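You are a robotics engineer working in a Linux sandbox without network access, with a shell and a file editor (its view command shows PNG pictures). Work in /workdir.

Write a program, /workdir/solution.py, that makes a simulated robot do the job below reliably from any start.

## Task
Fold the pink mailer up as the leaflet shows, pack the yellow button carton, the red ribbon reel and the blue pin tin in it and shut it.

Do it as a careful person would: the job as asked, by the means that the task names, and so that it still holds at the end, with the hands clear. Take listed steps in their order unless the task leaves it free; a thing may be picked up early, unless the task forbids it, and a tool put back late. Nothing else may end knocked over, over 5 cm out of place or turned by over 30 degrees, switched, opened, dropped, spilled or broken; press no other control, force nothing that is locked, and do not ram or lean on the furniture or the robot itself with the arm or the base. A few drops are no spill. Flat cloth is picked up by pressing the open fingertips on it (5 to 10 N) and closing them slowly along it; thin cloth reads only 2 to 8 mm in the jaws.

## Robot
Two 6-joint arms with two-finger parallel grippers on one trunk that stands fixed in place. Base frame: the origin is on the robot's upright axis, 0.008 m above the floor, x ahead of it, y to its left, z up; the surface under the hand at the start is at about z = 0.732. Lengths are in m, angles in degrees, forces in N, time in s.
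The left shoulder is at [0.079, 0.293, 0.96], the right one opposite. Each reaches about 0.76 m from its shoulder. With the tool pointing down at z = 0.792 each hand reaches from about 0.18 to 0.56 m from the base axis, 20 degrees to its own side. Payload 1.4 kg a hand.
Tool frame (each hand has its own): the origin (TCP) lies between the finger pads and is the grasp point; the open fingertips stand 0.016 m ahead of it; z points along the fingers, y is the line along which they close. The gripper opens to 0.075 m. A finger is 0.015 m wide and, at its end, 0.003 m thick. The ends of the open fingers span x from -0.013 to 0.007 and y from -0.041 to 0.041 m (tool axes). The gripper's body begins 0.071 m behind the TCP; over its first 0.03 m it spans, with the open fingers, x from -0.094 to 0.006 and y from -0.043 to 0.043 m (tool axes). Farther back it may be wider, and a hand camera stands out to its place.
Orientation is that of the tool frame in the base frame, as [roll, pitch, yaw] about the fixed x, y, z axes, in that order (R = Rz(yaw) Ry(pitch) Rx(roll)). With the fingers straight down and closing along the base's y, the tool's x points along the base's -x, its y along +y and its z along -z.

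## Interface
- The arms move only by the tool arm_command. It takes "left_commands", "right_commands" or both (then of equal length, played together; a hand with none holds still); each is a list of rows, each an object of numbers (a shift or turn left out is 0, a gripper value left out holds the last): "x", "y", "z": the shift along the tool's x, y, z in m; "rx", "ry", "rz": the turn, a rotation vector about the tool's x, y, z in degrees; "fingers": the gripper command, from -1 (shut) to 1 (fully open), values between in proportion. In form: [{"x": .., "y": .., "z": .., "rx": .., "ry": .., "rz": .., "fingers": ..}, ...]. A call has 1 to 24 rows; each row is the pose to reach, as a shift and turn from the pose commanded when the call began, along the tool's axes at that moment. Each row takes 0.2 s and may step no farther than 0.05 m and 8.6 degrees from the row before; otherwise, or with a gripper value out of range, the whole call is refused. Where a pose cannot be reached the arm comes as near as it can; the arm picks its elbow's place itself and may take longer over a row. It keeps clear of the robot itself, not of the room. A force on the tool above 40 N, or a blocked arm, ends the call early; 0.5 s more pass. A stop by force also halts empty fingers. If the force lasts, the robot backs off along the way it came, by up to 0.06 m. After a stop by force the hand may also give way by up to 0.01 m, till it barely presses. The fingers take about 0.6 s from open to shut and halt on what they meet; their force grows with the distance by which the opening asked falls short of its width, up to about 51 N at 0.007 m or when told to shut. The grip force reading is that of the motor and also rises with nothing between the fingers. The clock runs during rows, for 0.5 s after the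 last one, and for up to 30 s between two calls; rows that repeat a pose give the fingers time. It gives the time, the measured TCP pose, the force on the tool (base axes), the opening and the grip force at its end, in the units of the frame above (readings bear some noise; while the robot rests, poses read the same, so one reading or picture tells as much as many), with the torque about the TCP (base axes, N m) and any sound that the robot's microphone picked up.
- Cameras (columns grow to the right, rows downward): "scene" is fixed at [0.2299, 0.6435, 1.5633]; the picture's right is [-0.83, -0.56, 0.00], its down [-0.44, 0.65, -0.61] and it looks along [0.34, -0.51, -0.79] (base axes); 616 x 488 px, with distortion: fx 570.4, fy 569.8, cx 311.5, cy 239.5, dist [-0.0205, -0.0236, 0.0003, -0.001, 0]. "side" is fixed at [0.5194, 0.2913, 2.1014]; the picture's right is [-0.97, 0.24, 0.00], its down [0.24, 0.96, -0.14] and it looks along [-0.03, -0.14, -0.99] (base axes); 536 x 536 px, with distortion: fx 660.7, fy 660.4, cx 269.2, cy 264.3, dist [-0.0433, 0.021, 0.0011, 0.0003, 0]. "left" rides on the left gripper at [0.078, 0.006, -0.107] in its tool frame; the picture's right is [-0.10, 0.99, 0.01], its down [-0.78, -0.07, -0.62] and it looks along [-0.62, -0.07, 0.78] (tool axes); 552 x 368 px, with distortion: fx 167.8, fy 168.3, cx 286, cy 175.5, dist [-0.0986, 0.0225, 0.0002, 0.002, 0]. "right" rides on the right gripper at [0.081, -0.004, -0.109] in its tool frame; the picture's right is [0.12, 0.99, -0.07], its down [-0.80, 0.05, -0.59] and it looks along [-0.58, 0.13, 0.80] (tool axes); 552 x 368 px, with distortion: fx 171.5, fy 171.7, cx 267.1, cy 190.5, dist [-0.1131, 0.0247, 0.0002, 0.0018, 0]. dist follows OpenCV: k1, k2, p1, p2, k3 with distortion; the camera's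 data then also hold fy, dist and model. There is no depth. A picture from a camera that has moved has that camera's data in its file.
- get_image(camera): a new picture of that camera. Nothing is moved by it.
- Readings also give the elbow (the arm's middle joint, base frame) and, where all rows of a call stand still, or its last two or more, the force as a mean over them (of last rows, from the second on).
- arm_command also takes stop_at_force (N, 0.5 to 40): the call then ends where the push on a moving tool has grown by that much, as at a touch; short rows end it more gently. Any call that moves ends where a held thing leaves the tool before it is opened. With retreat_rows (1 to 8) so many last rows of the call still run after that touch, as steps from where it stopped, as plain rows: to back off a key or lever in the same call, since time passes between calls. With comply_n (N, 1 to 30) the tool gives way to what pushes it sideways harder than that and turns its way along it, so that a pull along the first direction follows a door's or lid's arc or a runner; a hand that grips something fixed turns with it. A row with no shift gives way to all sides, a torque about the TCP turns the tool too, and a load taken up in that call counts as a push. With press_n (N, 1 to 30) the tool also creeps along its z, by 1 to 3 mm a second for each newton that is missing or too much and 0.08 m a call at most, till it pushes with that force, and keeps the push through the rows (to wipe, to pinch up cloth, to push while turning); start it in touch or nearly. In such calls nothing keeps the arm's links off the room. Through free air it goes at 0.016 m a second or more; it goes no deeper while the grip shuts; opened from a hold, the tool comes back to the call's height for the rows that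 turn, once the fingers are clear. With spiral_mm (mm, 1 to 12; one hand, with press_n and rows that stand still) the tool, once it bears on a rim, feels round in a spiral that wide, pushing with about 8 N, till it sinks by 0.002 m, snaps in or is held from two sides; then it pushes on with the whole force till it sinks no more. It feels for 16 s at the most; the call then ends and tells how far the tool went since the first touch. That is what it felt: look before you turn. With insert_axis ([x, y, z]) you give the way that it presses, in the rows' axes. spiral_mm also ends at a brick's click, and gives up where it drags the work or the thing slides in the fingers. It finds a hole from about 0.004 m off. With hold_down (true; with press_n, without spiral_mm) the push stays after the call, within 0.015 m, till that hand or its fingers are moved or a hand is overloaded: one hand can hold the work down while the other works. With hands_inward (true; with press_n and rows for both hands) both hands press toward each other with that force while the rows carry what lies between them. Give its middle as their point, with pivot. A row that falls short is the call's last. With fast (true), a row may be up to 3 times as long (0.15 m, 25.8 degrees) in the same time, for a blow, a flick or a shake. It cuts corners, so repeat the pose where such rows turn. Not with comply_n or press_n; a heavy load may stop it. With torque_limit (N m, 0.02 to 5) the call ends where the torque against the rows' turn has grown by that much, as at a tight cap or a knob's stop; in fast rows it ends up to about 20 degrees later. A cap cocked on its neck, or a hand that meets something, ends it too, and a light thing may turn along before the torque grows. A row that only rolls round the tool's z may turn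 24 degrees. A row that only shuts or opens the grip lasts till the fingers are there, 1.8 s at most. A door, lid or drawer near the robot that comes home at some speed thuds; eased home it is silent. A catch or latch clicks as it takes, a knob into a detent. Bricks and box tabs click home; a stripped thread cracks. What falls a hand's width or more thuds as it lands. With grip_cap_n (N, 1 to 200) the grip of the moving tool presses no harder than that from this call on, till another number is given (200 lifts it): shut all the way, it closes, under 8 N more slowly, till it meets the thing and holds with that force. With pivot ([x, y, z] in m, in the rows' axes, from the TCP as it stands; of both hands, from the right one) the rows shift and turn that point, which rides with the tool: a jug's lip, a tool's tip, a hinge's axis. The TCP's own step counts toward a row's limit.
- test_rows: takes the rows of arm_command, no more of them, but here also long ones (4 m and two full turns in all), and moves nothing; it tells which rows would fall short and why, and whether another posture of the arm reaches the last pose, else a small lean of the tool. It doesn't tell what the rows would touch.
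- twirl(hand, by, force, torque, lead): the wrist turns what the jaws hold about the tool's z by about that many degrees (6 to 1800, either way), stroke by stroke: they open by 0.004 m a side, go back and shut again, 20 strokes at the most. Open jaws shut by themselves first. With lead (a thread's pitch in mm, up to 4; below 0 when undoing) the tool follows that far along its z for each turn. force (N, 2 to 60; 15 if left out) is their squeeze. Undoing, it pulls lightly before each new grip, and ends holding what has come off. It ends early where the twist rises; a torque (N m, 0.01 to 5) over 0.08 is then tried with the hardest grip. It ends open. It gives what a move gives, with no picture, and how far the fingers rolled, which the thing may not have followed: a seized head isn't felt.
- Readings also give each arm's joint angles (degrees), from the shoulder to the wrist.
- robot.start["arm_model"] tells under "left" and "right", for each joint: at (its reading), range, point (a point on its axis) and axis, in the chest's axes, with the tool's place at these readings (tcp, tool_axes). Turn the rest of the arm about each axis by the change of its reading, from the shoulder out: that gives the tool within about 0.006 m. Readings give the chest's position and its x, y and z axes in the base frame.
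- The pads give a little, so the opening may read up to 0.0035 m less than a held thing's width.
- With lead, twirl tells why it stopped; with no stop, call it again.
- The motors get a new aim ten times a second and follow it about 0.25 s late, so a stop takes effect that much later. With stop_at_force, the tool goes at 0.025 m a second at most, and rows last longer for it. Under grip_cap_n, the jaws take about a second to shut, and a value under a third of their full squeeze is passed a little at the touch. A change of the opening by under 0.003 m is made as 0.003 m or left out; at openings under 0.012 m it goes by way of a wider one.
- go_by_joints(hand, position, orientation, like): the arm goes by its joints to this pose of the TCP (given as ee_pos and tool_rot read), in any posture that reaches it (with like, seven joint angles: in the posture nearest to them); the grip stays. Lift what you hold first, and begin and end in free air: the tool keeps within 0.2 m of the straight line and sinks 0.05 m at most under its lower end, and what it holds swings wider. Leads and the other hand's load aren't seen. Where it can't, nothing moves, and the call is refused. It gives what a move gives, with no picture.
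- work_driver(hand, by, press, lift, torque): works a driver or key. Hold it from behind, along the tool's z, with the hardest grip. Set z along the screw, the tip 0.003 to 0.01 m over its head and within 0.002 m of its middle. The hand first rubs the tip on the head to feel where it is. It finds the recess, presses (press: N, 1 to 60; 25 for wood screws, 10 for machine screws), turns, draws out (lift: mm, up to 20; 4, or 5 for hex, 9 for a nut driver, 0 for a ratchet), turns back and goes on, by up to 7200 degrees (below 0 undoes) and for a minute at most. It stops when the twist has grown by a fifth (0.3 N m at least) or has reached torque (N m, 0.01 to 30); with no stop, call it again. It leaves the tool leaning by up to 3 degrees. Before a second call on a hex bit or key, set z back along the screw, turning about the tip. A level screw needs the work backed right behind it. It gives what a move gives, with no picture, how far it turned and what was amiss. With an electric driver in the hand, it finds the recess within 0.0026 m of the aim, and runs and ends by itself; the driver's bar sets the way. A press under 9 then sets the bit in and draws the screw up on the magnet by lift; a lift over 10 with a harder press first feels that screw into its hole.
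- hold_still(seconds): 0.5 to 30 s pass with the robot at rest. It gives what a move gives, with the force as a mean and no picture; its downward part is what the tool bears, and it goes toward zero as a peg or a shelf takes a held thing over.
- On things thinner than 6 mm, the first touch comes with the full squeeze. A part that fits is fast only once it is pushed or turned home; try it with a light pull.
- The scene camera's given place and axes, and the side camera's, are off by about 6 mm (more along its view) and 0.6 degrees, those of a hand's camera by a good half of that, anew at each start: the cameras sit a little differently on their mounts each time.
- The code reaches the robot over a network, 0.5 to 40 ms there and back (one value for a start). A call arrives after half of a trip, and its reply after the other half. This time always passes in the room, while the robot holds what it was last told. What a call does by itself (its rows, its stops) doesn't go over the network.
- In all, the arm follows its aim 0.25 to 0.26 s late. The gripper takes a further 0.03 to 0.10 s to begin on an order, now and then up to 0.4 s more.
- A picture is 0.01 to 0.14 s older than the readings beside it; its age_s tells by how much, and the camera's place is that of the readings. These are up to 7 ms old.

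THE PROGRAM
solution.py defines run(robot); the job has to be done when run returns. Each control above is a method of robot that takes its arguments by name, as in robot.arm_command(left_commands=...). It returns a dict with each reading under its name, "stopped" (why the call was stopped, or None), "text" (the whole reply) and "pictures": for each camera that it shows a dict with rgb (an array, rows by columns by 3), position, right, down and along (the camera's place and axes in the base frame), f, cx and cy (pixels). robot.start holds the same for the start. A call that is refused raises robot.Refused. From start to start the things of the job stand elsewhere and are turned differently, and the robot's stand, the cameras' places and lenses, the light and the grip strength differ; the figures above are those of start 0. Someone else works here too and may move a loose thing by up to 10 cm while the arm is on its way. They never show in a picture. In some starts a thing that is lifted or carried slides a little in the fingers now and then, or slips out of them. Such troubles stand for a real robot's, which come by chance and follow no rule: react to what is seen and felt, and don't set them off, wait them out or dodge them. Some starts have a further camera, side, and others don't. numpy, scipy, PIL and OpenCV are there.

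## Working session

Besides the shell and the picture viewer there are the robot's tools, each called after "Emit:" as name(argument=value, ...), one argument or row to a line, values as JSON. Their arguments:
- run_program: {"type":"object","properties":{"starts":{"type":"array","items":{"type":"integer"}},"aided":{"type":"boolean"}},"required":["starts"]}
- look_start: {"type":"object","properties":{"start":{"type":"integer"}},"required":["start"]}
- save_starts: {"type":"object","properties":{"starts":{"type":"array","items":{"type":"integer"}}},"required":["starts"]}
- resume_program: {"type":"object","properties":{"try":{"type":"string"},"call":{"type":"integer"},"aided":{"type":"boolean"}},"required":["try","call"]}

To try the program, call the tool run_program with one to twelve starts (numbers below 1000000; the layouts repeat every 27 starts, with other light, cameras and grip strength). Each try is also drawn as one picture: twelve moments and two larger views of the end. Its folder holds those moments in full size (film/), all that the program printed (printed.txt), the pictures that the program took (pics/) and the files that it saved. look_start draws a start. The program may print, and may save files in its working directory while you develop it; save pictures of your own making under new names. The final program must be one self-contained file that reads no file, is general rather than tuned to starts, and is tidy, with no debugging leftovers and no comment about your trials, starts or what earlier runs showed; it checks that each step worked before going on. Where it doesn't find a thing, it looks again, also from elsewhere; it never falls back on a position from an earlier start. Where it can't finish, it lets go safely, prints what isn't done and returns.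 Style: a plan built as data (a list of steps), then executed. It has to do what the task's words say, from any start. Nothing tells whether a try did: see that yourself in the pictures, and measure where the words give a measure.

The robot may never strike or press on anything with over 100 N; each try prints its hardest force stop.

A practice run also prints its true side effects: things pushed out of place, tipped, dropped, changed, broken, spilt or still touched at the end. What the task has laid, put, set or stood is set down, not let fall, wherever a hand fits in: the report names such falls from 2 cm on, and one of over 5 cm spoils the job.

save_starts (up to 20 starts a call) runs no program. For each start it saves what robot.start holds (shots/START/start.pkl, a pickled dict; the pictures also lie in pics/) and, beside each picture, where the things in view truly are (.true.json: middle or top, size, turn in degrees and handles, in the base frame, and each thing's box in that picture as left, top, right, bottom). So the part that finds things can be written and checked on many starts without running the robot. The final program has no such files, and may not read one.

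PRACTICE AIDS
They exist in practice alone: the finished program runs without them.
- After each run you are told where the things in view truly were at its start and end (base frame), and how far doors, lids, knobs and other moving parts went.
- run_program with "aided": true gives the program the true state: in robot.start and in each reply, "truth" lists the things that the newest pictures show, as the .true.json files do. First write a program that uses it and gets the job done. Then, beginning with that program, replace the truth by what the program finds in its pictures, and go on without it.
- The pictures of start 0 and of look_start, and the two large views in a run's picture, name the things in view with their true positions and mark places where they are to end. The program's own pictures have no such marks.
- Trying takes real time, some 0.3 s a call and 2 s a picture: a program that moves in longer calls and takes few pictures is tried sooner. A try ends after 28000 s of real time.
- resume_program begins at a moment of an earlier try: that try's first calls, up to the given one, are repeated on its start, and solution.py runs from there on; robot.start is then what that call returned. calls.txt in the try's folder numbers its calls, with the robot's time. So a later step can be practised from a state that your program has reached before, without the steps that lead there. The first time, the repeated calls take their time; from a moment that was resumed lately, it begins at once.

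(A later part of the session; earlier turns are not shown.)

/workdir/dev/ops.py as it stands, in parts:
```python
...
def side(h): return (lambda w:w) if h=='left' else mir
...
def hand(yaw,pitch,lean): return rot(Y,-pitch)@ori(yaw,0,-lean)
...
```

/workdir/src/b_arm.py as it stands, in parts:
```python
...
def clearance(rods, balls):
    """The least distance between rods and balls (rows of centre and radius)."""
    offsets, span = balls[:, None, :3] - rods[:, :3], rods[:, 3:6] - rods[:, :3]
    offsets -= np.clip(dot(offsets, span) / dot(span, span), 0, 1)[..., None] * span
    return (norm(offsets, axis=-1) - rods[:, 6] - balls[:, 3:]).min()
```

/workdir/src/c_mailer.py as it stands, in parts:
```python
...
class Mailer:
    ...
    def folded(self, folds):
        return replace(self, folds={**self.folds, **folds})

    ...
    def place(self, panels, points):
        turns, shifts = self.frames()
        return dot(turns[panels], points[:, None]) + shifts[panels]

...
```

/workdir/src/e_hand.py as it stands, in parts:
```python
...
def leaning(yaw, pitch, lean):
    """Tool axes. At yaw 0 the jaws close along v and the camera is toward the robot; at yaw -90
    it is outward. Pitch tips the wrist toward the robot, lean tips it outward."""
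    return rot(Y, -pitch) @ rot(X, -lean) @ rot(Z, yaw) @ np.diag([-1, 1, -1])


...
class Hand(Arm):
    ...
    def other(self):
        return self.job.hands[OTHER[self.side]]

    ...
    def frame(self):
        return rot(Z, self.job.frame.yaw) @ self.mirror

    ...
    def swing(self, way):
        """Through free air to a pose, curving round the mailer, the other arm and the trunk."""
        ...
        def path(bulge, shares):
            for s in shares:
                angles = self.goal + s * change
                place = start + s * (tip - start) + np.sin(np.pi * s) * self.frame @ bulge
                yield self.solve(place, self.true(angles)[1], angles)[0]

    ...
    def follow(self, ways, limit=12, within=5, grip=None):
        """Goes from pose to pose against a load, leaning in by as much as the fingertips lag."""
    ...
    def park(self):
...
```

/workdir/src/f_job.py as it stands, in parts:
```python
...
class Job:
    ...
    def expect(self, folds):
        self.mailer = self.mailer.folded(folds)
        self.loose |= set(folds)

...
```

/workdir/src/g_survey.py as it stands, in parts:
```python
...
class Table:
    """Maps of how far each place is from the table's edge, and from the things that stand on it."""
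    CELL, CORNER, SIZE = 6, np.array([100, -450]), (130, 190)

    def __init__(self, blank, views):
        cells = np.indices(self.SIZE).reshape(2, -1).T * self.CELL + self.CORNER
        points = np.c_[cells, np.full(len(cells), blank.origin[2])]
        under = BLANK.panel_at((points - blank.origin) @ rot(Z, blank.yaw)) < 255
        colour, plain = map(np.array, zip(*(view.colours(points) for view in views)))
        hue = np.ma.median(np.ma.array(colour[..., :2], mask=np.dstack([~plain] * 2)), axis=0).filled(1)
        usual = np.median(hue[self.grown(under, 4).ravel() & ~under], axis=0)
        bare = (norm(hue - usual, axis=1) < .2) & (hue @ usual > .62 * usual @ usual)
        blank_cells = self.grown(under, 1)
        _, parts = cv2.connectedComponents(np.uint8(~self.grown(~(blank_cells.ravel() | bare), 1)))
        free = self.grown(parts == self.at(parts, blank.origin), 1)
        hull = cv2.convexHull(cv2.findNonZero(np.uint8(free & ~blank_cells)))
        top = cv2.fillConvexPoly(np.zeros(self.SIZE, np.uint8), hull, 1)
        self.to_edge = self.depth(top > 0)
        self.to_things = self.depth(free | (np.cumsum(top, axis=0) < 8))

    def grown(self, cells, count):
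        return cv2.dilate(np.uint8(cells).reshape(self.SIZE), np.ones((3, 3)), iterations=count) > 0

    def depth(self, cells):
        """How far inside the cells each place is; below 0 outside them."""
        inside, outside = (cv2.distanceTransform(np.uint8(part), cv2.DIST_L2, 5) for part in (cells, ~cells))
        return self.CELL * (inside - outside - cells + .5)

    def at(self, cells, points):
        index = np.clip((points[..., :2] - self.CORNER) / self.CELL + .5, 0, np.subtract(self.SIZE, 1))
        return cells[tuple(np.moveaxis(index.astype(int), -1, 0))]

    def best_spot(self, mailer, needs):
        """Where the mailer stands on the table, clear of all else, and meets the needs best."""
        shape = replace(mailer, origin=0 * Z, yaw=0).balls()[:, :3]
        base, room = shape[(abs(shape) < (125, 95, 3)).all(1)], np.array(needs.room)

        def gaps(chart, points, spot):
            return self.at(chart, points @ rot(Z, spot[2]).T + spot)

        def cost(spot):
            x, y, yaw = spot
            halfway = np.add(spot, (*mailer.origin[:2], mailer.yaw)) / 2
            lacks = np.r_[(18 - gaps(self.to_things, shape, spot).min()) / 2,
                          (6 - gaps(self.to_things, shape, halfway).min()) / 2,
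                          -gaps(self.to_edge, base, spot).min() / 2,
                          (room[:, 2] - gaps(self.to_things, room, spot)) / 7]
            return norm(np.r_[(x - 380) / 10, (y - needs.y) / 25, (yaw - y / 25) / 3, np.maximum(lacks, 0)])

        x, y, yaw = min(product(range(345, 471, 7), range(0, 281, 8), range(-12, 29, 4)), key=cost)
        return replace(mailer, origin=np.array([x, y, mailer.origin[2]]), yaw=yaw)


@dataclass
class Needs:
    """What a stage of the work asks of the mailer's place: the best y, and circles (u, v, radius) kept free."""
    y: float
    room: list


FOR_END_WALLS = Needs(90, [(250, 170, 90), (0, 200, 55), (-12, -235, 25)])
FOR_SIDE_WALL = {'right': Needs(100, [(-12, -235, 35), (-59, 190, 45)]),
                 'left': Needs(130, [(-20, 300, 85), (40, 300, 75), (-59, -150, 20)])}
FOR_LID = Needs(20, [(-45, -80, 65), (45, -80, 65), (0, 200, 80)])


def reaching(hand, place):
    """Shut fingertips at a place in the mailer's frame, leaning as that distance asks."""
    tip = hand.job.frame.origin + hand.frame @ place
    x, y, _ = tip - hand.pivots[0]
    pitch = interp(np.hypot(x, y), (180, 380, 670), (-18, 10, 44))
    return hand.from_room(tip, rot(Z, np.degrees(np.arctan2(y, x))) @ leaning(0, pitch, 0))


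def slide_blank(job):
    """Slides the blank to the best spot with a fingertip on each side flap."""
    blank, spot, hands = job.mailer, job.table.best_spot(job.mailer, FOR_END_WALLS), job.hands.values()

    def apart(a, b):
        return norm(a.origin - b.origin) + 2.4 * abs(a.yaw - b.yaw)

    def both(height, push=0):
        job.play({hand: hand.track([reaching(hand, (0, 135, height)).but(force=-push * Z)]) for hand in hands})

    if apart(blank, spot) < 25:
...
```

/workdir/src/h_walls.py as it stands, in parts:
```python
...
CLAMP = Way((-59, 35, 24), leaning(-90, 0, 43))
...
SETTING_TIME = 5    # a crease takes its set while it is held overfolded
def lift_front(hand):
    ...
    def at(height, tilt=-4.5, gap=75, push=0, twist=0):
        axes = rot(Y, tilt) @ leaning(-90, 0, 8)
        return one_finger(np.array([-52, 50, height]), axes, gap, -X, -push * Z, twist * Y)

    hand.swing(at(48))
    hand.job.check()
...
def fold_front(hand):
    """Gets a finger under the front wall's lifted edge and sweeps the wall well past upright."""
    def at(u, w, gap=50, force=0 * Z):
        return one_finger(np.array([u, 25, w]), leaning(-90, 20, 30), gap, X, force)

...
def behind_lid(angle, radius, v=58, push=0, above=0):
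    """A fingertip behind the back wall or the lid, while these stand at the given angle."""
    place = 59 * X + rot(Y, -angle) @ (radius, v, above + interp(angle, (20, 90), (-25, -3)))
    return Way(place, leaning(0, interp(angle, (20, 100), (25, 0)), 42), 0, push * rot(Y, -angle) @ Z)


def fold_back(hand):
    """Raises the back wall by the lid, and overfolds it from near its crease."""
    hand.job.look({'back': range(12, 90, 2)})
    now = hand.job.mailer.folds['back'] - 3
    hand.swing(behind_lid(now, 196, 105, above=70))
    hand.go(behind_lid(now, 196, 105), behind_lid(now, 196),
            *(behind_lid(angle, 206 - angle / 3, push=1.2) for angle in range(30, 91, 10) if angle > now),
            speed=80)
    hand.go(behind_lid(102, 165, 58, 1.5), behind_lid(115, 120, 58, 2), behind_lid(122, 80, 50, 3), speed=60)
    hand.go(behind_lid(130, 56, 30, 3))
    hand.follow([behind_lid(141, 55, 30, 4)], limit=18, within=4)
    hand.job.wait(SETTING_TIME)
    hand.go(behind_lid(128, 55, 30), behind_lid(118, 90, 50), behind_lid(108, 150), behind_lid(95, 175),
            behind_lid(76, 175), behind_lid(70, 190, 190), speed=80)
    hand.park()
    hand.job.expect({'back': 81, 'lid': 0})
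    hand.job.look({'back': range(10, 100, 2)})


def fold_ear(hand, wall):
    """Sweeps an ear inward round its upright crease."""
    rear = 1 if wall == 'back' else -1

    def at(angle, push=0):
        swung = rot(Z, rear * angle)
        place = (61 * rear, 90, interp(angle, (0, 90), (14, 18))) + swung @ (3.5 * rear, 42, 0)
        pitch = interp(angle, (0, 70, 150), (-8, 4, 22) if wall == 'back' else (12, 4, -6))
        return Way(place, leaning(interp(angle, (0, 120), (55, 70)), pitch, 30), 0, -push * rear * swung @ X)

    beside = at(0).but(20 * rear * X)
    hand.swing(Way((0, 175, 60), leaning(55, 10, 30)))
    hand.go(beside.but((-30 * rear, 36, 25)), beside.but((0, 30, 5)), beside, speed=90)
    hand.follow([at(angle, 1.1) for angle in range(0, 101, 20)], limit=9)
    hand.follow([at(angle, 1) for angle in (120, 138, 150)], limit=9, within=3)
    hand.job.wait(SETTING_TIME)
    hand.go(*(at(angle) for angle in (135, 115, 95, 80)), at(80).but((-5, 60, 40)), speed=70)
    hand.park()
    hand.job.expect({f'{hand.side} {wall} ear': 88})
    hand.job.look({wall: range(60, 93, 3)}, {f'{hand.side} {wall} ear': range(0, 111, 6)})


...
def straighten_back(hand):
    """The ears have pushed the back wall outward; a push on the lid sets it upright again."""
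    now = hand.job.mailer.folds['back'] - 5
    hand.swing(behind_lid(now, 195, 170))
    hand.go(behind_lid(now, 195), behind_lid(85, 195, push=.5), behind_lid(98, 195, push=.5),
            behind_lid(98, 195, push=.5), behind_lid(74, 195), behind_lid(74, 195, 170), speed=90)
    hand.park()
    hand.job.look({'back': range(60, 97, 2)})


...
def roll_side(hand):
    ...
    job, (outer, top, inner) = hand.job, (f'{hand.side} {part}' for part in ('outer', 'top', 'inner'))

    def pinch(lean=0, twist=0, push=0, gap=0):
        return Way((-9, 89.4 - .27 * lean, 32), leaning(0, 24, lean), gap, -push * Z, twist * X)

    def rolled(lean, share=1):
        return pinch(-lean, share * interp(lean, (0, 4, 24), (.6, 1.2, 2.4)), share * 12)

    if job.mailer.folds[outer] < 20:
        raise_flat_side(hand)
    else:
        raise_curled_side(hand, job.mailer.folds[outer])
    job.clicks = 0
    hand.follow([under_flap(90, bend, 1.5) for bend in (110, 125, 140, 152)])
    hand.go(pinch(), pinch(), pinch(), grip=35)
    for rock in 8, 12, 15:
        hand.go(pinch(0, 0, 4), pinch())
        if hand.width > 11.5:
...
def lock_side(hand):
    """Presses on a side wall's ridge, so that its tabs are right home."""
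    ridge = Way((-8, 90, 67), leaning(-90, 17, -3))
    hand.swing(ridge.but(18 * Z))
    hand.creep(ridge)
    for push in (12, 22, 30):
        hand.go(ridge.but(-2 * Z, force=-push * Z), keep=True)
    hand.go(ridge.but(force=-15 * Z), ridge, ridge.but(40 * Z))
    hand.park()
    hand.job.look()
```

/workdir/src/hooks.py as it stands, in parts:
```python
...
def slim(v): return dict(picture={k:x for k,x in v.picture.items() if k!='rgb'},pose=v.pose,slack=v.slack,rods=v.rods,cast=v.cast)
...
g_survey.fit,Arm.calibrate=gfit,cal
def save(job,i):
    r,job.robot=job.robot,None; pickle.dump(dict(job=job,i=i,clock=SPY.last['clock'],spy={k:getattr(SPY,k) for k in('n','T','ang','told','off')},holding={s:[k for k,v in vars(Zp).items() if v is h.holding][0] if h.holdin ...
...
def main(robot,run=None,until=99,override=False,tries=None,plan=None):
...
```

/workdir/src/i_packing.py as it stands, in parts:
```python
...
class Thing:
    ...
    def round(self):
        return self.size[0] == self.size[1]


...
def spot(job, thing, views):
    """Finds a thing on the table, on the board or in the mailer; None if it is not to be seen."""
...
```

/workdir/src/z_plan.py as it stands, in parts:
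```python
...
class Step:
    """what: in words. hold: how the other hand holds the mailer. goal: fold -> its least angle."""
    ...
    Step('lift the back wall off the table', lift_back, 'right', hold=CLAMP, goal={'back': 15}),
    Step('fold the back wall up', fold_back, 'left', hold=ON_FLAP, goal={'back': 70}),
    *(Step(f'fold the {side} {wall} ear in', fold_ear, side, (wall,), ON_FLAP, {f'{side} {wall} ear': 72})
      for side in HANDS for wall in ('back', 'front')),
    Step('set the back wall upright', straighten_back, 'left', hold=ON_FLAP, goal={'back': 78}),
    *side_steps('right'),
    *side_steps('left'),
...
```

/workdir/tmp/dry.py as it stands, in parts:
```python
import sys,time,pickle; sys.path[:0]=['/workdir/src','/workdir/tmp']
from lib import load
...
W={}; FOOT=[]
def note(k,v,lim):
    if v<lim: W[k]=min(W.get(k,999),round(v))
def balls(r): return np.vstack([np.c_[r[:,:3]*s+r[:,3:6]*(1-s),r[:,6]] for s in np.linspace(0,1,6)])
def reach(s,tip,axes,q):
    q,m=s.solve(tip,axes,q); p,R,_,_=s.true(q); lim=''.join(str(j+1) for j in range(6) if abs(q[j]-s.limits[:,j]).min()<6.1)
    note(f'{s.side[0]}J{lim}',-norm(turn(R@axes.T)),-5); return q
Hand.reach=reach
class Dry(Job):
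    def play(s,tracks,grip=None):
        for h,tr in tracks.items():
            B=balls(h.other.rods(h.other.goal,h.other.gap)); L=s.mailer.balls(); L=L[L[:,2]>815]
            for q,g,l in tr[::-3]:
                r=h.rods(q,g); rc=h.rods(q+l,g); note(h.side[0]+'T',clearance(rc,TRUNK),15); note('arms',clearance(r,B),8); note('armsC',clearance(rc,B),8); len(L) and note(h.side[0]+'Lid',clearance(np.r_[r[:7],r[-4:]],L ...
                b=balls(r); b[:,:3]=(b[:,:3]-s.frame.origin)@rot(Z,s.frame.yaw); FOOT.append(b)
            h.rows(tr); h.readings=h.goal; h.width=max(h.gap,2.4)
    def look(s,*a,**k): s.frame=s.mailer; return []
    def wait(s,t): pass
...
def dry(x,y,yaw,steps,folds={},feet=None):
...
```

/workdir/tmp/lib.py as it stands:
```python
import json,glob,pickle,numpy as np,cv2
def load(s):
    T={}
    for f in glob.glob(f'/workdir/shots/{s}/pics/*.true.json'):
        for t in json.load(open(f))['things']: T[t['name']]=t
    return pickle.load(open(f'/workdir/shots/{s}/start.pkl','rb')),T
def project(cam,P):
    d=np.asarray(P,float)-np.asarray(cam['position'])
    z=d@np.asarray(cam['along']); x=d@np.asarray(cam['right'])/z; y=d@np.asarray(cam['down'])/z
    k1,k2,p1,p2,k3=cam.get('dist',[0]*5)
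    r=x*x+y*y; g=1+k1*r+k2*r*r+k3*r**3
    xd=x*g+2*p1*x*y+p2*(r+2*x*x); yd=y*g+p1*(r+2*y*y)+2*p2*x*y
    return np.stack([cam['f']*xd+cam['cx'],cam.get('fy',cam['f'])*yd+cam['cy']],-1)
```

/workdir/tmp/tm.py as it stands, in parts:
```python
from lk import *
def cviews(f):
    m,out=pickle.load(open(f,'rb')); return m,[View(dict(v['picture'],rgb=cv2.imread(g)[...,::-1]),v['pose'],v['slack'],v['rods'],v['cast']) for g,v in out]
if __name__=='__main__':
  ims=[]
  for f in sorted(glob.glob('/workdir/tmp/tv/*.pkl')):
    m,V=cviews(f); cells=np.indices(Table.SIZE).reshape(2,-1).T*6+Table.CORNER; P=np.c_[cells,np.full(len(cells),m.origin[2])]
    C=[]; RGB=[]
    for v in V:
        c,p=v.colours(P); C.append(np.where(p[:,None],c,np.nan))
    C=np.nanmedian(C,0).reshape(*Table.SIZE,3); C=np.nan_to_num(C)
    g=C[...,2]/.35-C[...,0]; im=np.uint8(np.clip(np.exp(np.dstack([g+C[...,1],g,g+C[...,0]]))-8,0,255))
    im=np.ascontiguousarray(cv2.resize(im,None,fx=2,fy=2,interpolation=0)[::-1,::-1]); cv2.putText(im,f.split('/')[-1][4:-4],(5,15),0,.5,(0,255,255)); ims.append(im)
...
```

View /workdir/tmp/a.png

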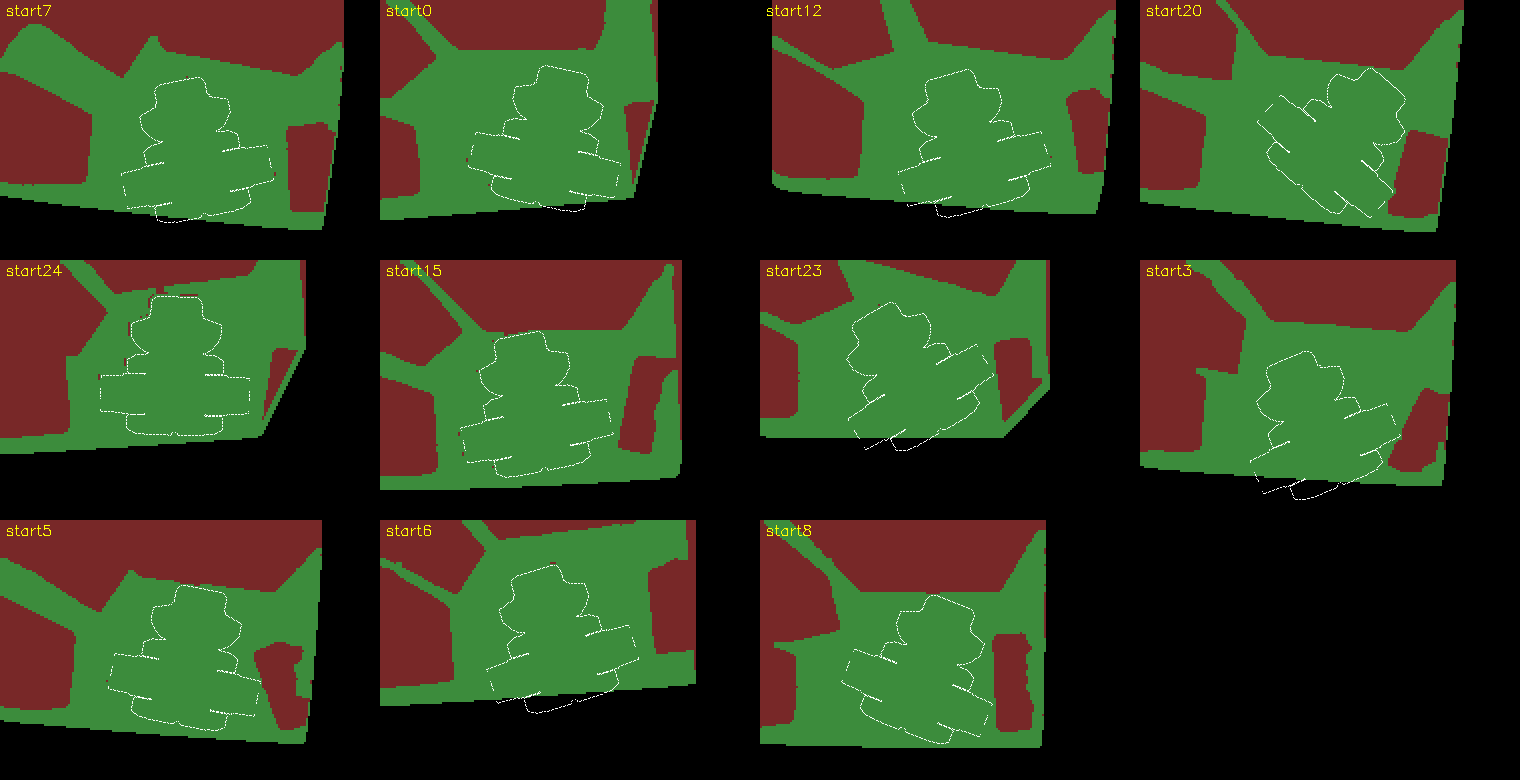

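```bash
cd /workdir; python3 - <<'E'
p='src/g_survey.py'; s=open(p).read()
a=s.index("        blank_cells = "); b=s.index("    def grown")
s=s[:a]+'''        bare = self.grown(~self.grown(~bare, 1), 1)
        solid = self.grown(~self.grown(self.grown(under, 1) | bare, 1), 2)
        _, parts = cv2.connectedComponents(np.uint8(~solid))
        free = self.grown(parts == self.at(parts, blank.origin), 1)
        hull = cv2.convexHull(cv2.findNonZero(np.uint8(free & bare)))
        top = cv2.fillConvexPoly(np.zeros(self.SIZE, np.uint8), hull, 1)
        x, y = cells.T.reshape(2, *self.SIZE)
        beside = abs(y[0] - blank.origin[1]) < 200
        self.to_edge = x - np.polyval(np.polyfit(y[0, beside], x[top.argmax(0), 0][beside], 1), y)
        self.to_things = self.depth(free | (self.to_edge < 20))

'''+s[b:]
s=s.replace('''how far each place is from the table's edge, and''','''how far each place is from the table's front edge, and''')
a=s.index("    def best_spot"); b=s.index("def reaching")
s=s[:a]+'''    def best_spot(self, mailer, needs):
        """Where the mailer stands on the table, clear of all else, and meets the needs best."""
        shape = replace(mailer, origin=0 * Z, yaw=0).balls()[:, :3]
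        base, room = shape[(abs(shape) < (125, 95, 3)).all(1)], np.array(needs.room)

        def gaps(chart, points, spot):
            return self.at(chart, points @ rot(Z, spot[2]).T + spot)

        def cost(spot):
            x, y, yaw = spot
            halfway = np.add(spot, (*mailer.origin[:2], mailer.yaw)) / 2
            clear = gaps(self.to_things, shape, spot).min()
            lacks = np.r_[(20 - clear) / 4, 6 - clear, (6 - gaps(self.to_things, shape, halfway).min()) / 2,
                          (4 - gaps(self.to_edge, base, spot).min()) / 2, (needs.least_x - x) / 2,
                          (room[:, 2] - gaps(self.to_things, room, spot)) / 6]
            return norm(np.r_[(x - 385) / 10, (y - needs.y) / 30, (yaw - y / 25) / 3, np.maximum(lacks, 0)])

        x, y, yaw = min(product(range(350, 471, 6), range(0, 281, 7), range(-12, 28, 3)), key=cost)
        return replace(mailer, origin=np.array([x, y, mailer.origin[2]]), yaw=yaw)


@dataclass
class Needs:
    """What a stage of the work asks of the mailer's place: the least x, the best y, and circles
    (u, v, radius) that the hands need free."""
    least_x: float
    y: float
    room: list


FOR_FRONT_WALL = Needs(382, 90, [(0, 160, 60)])
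FOR_BACK_WALL = Needs(362, 90, [(245, 190, 80), (-35, 230, 75), (85, 230, 75)])
FOR_SIDE_WALL = {'right': Needs(376, 100, [(-12, -235, 40), (-59, 200, 70)]),
                 'left': Needs(376, 130, [(-90, 310, 65), (20, 310, 65), (-59, -170, 30)])}
FOR_LID = Needs(376, 20, [(-45, -80, 65), (45, -80, 65), (0, 200, 80)])


'''+s[b:]
s=s.replace("best_spot(job.mailer, FOR_END_WALLS)","best_spot(job.mailer, FOR_FRONT_WALL)")
open(p,'w').write(s)
p='src/z_plan.py'; s=open(p).read()
s=s.replace("FOR_END_WALLS","FOR_BACK_WALL").replace("""    Step('set the back wall upright', straighten_back, 'left', hold=ON_FLAP, goal={'back': 78}),\n""","")
open(p,'w').write(s)
E
cat > tmp/tm3.py <<'E'
from tm import *
def spots(m,T):
    out=[]; F={}
    for needs,more in ((FOR_FRONT_WALL,{}),(FOR_BACK_WALL,{'front':90}),(FOR_SIDE_WALL['right'],{k:85 for k in BLANK.names if 'ear' in k or k=='back'}),(FOR_SIDE_WALL['left'],{f'right {k}':90 for k in('outer','top','inner')}),(FOR_LID,{f'left {k}':90 for k in('outer','top','inner')})):
        m=T.best_spot(m.folded(more),needs); r=np.array(needs.room,float); lack=(r[:,2]-T.at(T.to_things,r@rot(Z,m.yaw).T+m.origin)).max()
        out.append((m,f'{f0([*m.origin[:2],m.yaw])}[{T.at(T.to_things,m.balls()).min():.0f}'+(f' L{lack:.0f}]' if lack>5 else ']')))
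    return out
ims=[]
for f in sorted(glob.glob('/workdir/tmp/tv/*.pkl')):
    m,V=cviews(f); T=Table(m,V); t=time.time(); S=spots(m,T); print(f.split('_')[-1][:-4],*[s for _,s in S],'%.1f'%(time.time()-t))
    im=np.zeros(T.SIZE+(3,),np.uint8); im[T.to_edge>0]=(60,140,60); im[T.to_things<0]=(40,40,120)
    im=cv2.resize(im,None,fx=2,fy=2,interpolation=0)
    for k,c in ((0,(255,255,255)),(1,(255,100,255)),(3,(0,255,255))):
      for p in S[k][0].place(BLANK.panel[BLANK.cut],BLANK.point[BLANK.cut]):
        q=((p[:2]-T.CORNER)/T.CELL+.5)*2; cv2.circle(im,(int(q[1]),int(q[0])),0,c,-1)
    im=np.ascontiguousarray(im[::-1,::-1]); cv2.putText(im,f.split('/')[-1][4:-4],(5,15),0,.5,(0,255,255)); ims.append(im)
ims+=[0*im]*(-len(ims)%4); cv2.imwrite('/workdir/tmp/a.png',np.vstack([np.hstack(ims[i:i+4]) for i in range(0,len(ims),4)]))
E
cd tmp; OMP_NUM_THREADS=1 python3 tm3.py
```

```text
start7 386,105,3[21] 368,63,0[21 L11] 386,98,3[51] 386,49,3[93] 386,14,0[51] 8.0
start0 392,182,6[21] 386,182,6[22] 380,203,9[40 L7] 386,140,6[71] 386,91,3[21] 8.2
start12 392,63,3[40] 386,70,3[47] 386,98,3[63] 386,21,3[135 L8] 386,14,0[134] 8.3
start20 380,161,6[15] 368,161,12[16 L7] 386,175,9[29] 386,126,6[105] 386,70,3[49] 8.0
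start24 452,147,3[22] 392,140,3[21 L13] 392,175,6[51] 398,105,3[85] 398,49,3[32] 8.3
start15 374,182,21[3] 362,203,12[9 L10] 386,224,12[34] 398,154,3[76 L16] 386,112,6[40] 8.3
start23 464,210,0[15] 410,203,6[16] 416,231,6[45 L8] 410,147,0[40] 410,119,0[16] 8.1
start3 380,140,6[9] 380,126,3[3 L30] 392,154,6[27] 386,119,6[86] 386,63,3[40] 8.5
start5 380,175,12[16] 368,147,18[16 L22] 380,175,6[39] 386,98,3[45] 386,77,3[21] 8.6
start6 470,217,3[28] 416,119,3[43] 416,126,3[49] 422,91,3[99] 422,70,3[75] 8.4
start8 368,210,21[3] 356,217,-3[9 L27] 386,252,9[39 L7] 386,189,9[77] 386,133,6[19] 8.3
```

View /workdir/tmp/a.png

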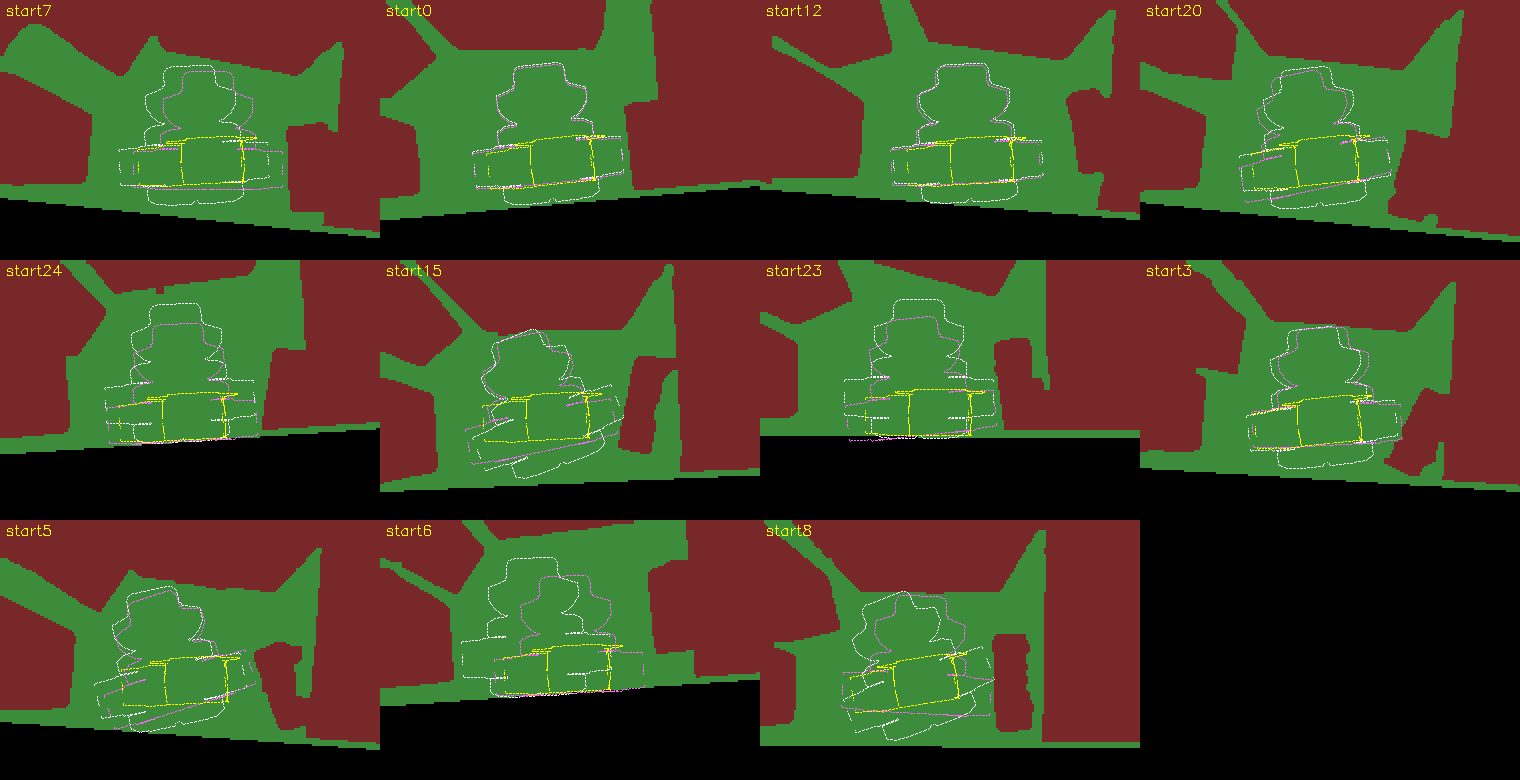

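```bash
cd /workdir; python3 - <<'E'
def sub(p,*pairs):
    s=open(p).read()
    for a,b in pairs:
        assert a in s,(p,a); s=s.replace(a,b)
    open(p,'w').write(s)
sub('src/g_survey.py',
("""FOR_BACK_WALL = Needs(362, 90, [(245, 190, 80), (-35, 230, 75), (85, 230, 75)])""",
"""FOR_BACK_WALL = Needs(350, 90, [(-59, 200, 60), (100, -205, 25)])
FOR_EARS = Needs(370, 90, [(245, 180, 65), (-35, 230, 75), (85, 230, 75)])"""),
("""        base, room = shape[(abs(shape) < (125, 95, 3)).all(1)], np.array(needs.room)
""","""        base, shape = shape[(abs(shape) < (125, 95, 3)).all(1)], shape[shape[:, 2] < 80]
        room = np.array(needs.room)
"""))
sub('src/z_plan.py',
("""    Step('fold the back wall up'""","""    Step('make room for the ears', make_room, 'right', (FOR_EARS,), CLAMP),
    Step('fold the back wall up'"""))
sub('src/h_walls.py',
("""np.array([-52, 50, height]), axes, gap, -X, -push * Z, twist * Y)

""","""np.array([-52, v, height]), axes, gap, -X, -push * Z, twist * Y)

    v = -50 if hand.job.frame.origin[1] > 150 else 50
"""),
("def at(u, w, gap=50, force=0 * Z)","def at(u, w, gap=68, force=0 * Z)"),
("behind_lid(now, 196, 105, above=70)","behind_lid(now, 196, 98, above=70)"),
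("behind_lid(now, 196, 105), behind","behind_lid(now, 196, 98), behind"),
("""    hand.follow([behind_lid(141, 55, 30, 4)], limit=18, within=4)
    hand.job.wait(SETTING_TIME)
""","""    hand.follow([behind_lid(142, 55, 30, 5.5)], limit=18, within=4)
    hand.job.wait(6 * SETTING_TIME)
"""),
("""    hand.job.expect({'back': 81, 'lid': 0})""","""    hand.job.expect({'back': 84, 'lid': 0, 'left back ear': -10, 'right back ear': 0})"""),
("""    def at(angle, push=0):
        swung = rot(Z, rear * angle)""","""    def at(angle, push=0, lean=30):
        swung = rot(Z, rear * angle)"""),
("(55, 70)), pitch, 30), 0, -push * rear","(55, 70)), pitch, lean), 0, -push * rear"),
("""    beside = at(0).but(20 * rear * X)
    hand.swing(Way((0, 175, 60), leaning(55, 10, 30)))
    hand.go(beside.but((-30 * rear, 36, 25)), beside.but((0, 30, 5)), beside, speed=90)
""","""    behind = 30 if wall == 'back' else -24
    hand.swing(Way((0, 170, 75), leaning(55, 10, 22)))
    hand.go(at(0, lean=24).but((0, 34, 45)), at(0, lean=24).but((behind, 20, 35)), at(0).but(behind * X), speed=90)
"""),
("""    \"\"\"The ears have pushed the back wall outward; a push on the lid sets it upright again.\"\"\"
    now = hand.job.mailer.folds['back'] - 5
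""","""    \"\"\"A back wall that leans lifts its ears into the roll's way; a push on the lid sets it upright.\"\"\"
    now = hand.job.mailer.folds['back'] - 7
"""),
("""            behind_lid(98, 195, push=.5), behind_lid(74, 195), behind_lid(74, 195, 170), speed=90)
    hand.park()
    hand.job.look({'back': range(60, 97, 2)})
""","""            behind_lid(98, 195, push=.5), behind_lid(76, 195), behind_lid(76, 195, 170), speed=70)
    hand.park()
    hand.job.expect({'back': 84})
    hand.job.look()
"""),
("""    if job.mailer.folds[outer] < 20:
""","""    if job.mailer.folds[f'{hand.other.side} outer'] < 70:
        straighten_back(hand)
    if job.mailer.folds[outer] < 20:
"""),
("return pinch(-lean, share","return pinch(-min(lean, 16), share"),
("Way((-8, 90, 67), leaning(-90, 17, -3))","Way((-10, 87, 67), leaning(55, 18, 7))"))
E
export OMP_NUM_THREADS=1; (cd tmp; python3 tm3.py); python3 tmp/dry.py 2 4 "[(368,210,21),(374,182,21),(380,140,6),(380,161,6),(464,210,0),(392,63,3)]";  python3 tmp/dry.py 5 15 "[(372,217,0),(385,140,6),(416,203,6),(386,63,3)]"; python3 tmp/dry.py 13 18 "[(386,252,9),(416,231,6),(386,140,6),(386,21,3),(422,91,3)]"
```

```text
start7 386,105,3[21] 380,91,3[21] 386,98,3[51] 386,49,3[93] 386,14,0[51] 8.4
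start0 392,182,6[21] 386,182,6[22] 380,203,9[40 L7] 386,140,6[71] 386,84,3[15] 8.7
start12 392,63,3[40] 386,91,3[51] 386,98,3[63] 386,21,3[135 L8] 386,14,0[134] 8.6
start20 380,161,6[15] 380,161,6[15] 386,175,9[29] 386,126,6[105] 386,70,3[49] 8.8
start24 452,147,3[22] 392,140,3[21] 392,175,6[51] 398,105,3[85] 398,49,3[32] 8.5
start15 374,182,21[3] 356,217,9[14] 386,224,12[34] 398,154,3[76 L16] 386,112,6[40] 8.4
start23 464,210,0[15] 410,203,6[16] 416,231,6[45 L8] 410,147,0[40] 410,112,0[10] 8.2
start3 380,140,6[9] 374,140,9[15] 392,154,6[27] 386,119,6[86] 386,63,3[40] 8.5
start5 380,175,12[16] 374,154,6[15] 380,175,6[39] 386,98,3[45] 386,63,3[9] 8.4
start6 470,217,3[28] 416,119,3[43] 416,126,3[49] 422,91,3[99] 422,70,3[75] 8.5
start8 368,210,21[3] 350,231,9[15] 386,252,9[39 L7] 386,189,9[77] 386,133,6[19] 8.3
{2: 'lift_front', 3: 'fold_front'}
(368, 210, 21) 
(374, 182, 21) 
(380, 140, 6) 
(380, 161, 6) 
(464, 210, 0) 2:lJ4-6
(392, 63, 3) 
{5: 'lift_back', 6: 'make_room', 7: 'fold_back', 8: 'fold_ear', 9: 'fold_ear', 10: 'fold_ear', 11: 'fold_ear', 12: 'make_room', 13: 'roll_side', 14: 'lock_side'}
(372, 217, 0) 5:lJ6-6 7:lJ6-5,lJ4-11 8:lLid-1 10:rLid-1 11:rJ6-10,rLid-17 13:lJ6-6,armsC-6,rT+14
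(385, 140, 6) 8:lLid-1 10:rLid-1 11:rLid-10 13:armsC+1
(416, 203, 6) 7:lJ-7,lJ4-9 8:lLid-1 10:rJ-11,rLid+2 11:rLid-8 13:rJ-16,armsC+3
(386, 63, 3) 8:lLid-1 9:lLid+1 10:rLid-1 11:rLid-12 13:armsC+3
{13: 'roll_side', 14: 'lock_side', 15: 'make_room', 16: 'roll_side', 17: 'lock_side'}
(386, 252, 9) 13:rJ-11 16:lT+14,lLid-1
(416, 231, 6) 13:rJ-10 16:lLid-1
(386, 140, 6) 13:armsC+1 16:lT+14
(386, 21, 3) 
(422, 91, 3) 13:armsC+4
```

```bash
cd /workdir; python3 - <<'E'
p='tmp/dry.py'; s=open(p).read()
s=s.replace("    if v<lim: W[k]=min(W.get(k,999),round(v))","""    if v<lim:
        fr=[f for f in traceback.extract_stack() if '/src/' in f.filename and f.filename.split('/')[-1][0] in 'ghij']; k+=f'@{fr[-1].lineno}' if fr else ''
        W[k]=min(W.get(k,999),round(v))""").replace("import sys,time,pickle;","import sys,time,pickle,traceback;")
s=s.replace(",-5); return q",",-8); note('MISS',-m,-7); return q")
s=s.replace("for q,g,l in tr[::-3]:\n","for k,(q,g,l) in list(enumerate(tr))[::-2]:\n").replace("note(h.side[0]+'Lid',clearance(np.r_[r[:7],r[-4:]],L),3)","[note(h.side[0]+'Lid'+n,clearance(x,L),3) for n,x in (('Cam',r[:2]),('Body',r[2:7]),('Arm',r[-4:]))]")
open(p,'w').write(s)
E
export OMP_NUM_THREADS=1; python3 tmp/dry.py 5 15 "[(372,217,0),(385,140,6),(416,231,6),(386,63,3)]"; grep -n "" src/h_walls.py | sed -n 137,158p | cut -c1-90
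```

```text
{5: 'lift_back', 6: 'make_room', 7: 'fold_back', 8: 'fold_ear', 9: 'fold_ear', 10: 'fold_ear', 11: 'fold_ear', 12: 'make_room', 13: 'roll_side', 14: 'lock_side'}
(372, 217, 0) 7:lJ4@132-11 8:lLidCam@151-1,lLidBody@153+2 10:rLidCam@151-1,rLidBody@153+1 11:rLidArm@153-17,rJ6@153-10,rJ6@155-8,rLidArm@155-15 13:armsC@238+4,rT@238+15,rT@243+14,armsC@246-6
(385, 140, 6) 8:lLidCam@151-1,lLidBody@153+2 10:rLidCam@151-1,rLidBody@153+2 11:rLidArm@153-10,rLidArm@155-1 13:armsC@238+1,armsC@243+4,armsC@246+1
(416, 231, 6) 7:lJ@125-9,lJ4@132-12 8:lLidCam@151-1,lLidBody@153+2 10:rJ@151-13,rLidBody@153+2 11:rLidArm@153-7,rLidArm@155-1 13:rJ@166-10,rJ@167-19,rJ@238-10,rJ@243-10,rJ@246-10,rJ@248-10
(386, 63, 3) 8:lLidCam@151-1,lLidBody@153+2 9:lLidArm@153+1 10:rLidCam@151-1,rLidBody@153+2 11:rLidArm@153-12,rLidArm@155+1 13:armsC@238+3,armsC@243+4,armsC@246+7
137:
138:
139:def fold_ear(hand, wall):
140:    """Sweeps an ear inward round its upright crease."""
141:    rear = 1 if wall == 'back' else -1
142:
143:    def at(angle, push=0, lean=30):
144:        swung = rot(Z, rear * angle)
145:        place = (61 * rear, 90, interp(angle, (0, 90), (14, 18))) + swung @ (3.5 * rea
146:        pitch = interp(angle, (0, 70, 150), (-8, 4, 22) if wall == 'back' else (12, 4,
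147:        return Way(place, leaning(interp(angle, (0, 120), (55, 70)), pitch, lean), 0, 
148:
149:    behind = 30 if wall == 'back' else -24
150:    hand.swing(Way((0, 170, 75), leaning(55, 10, 22)))
151:    hand.go(at(0, lean=24).but((0, 34, 45)), at(0, lean=24).but((behind, 20, 35)), at(
152:    hand.follow([at(angle, 1.1) for angle in range(0, 101, 20)], limit=9)
153:    hand.follow([at(angle, 1) for angle in (120, 138, 150)], limit=9, within=3)
154:    hand.job.wait(SETTING_TIME)
155:    hand.go(*(at(angle) for angle in (135, 115, 95, 80)), at(80).but((-5, 60, 40)), sp
156:    hand.park()
157:    hand.job.expect({f'{hand.side} {wall} ear': 88})
158:    hand.job.look({wall: range(60, 93, 3)}, {f'{hand.side} {wall} ear': range(0, 111, 
```

```bash
cd /workdir; cat > tmp/sub.py <<'E'
def sub(p,*pairs):
    p='/workdir/'+p; s=open(p).read()
    for a,b in pairs:
        assert a in s,(p,a); s=s.replace(a,b)
    open(p,'w').write(s)
def between(p,a,b,new):
    p='/workdir/'+p; s=open(p).read(); i=s.index(a); j=s.index(b,i) if b else len(s); open(p,'w').write(s[:i]+new+s[j:])
E
PYTHONPATH=tmp python3 - <<'E'
from sub import *
sub('src/h_walls.py',("(12, 4, -6)","(12, 4, -1)"),
("def at(angle, push=0, lean=30)","def at(angle, push=0)"),("pitch, lean), 0, -push * rear","pitch, 30), 0, -push * rear"),
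("""    behind = 30 if wall == 'back' else -24
    hand.swing(Way((0, 170, 75), leaning(55, 10, 22)))
    hand.go(at(0, lean=24).but((0, 34, 45)), at(0, lean=24).but((behind, 20, 35)), at(0).but(behind * X), speed=90)
""","""    behind = at(0).but((3 + 26 * rear) * X)
    hand.swing(Way((0, 170, 80), leaning(50, 10, 24)))
    hand.go(Way((70 * rear, 166, 62), leaning(45, 0, 26)), behind.but((0, 16, 36)), behind, speed=90)
"""))
sub('src/hooks.py',("def save(job,i):","""_table=Table.__init__
def table(s,blank,views): pickle.dump((blank,[slim(v) for v in views]),open('table.pkl','wb')); _table(s,blank,views)
Table.__init__=table
def save(job,i):"""))
E
export OMP_NUM_THREADS=1; python3 tmp/dry.py 7 12 "[(372,217,0),(385,140,6)]"; python3 tmp/dry.py 5 12 "[(385,140,6)]" feet;  python3 -c "
import cv2; im=cv2.imread('tmp/a.png'); cv2.imwrite('tmp/a.png',im[:220,260:1040])"
```

```text
{7: 'fold_back', 8: 'fold_ear', 9: 'fold_ear', 10: 'fold_ear', 11: 'fold_ear'}
(372, 217, 0) 7:lZ@125-8,lJ4@132-11 8:lLidCam@151-1,lLidBody@153+2 10:rLidCam@151-1,rLidBody@153+1 11:rLidArm@153-2,rJ6@153-10,rJ6@155-8,rLidArm@155-2
(385, 140, 6) 7:lZ@125-5 8:lLidCam@151-1,lLidBody@153+2 10:rLidCam@151-1,rLidBody@153+2 11:rLidArm@153+3
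{5: 'lift_back', 6: 'make_room', 7: 'fold_back', 8: 'fold_ear', 9: 'fold_ear', 10: 'fold_ear', 11: 'fold_ear'}
```

View /workdir/tmp/a.png

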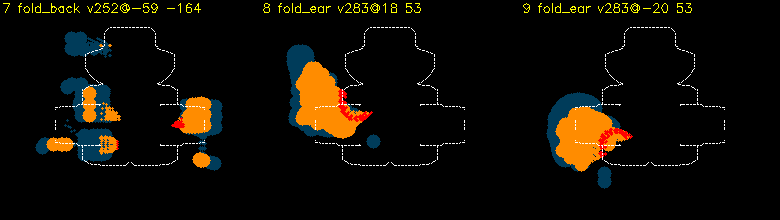

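```bash
cd /workdir; cat > solution.py <<'E'
import sys; sys.path[:0]=['/workdir/src']
import hooks
def run(robot): hooks.main(robot,override=True,tries=2)
E
sed -i 's/(-35, 230, 75), (85, 230, 75)/(-35, 230, 72), (85, 230, 72)/' src/g_survey.py
```

```text
(no output)
```

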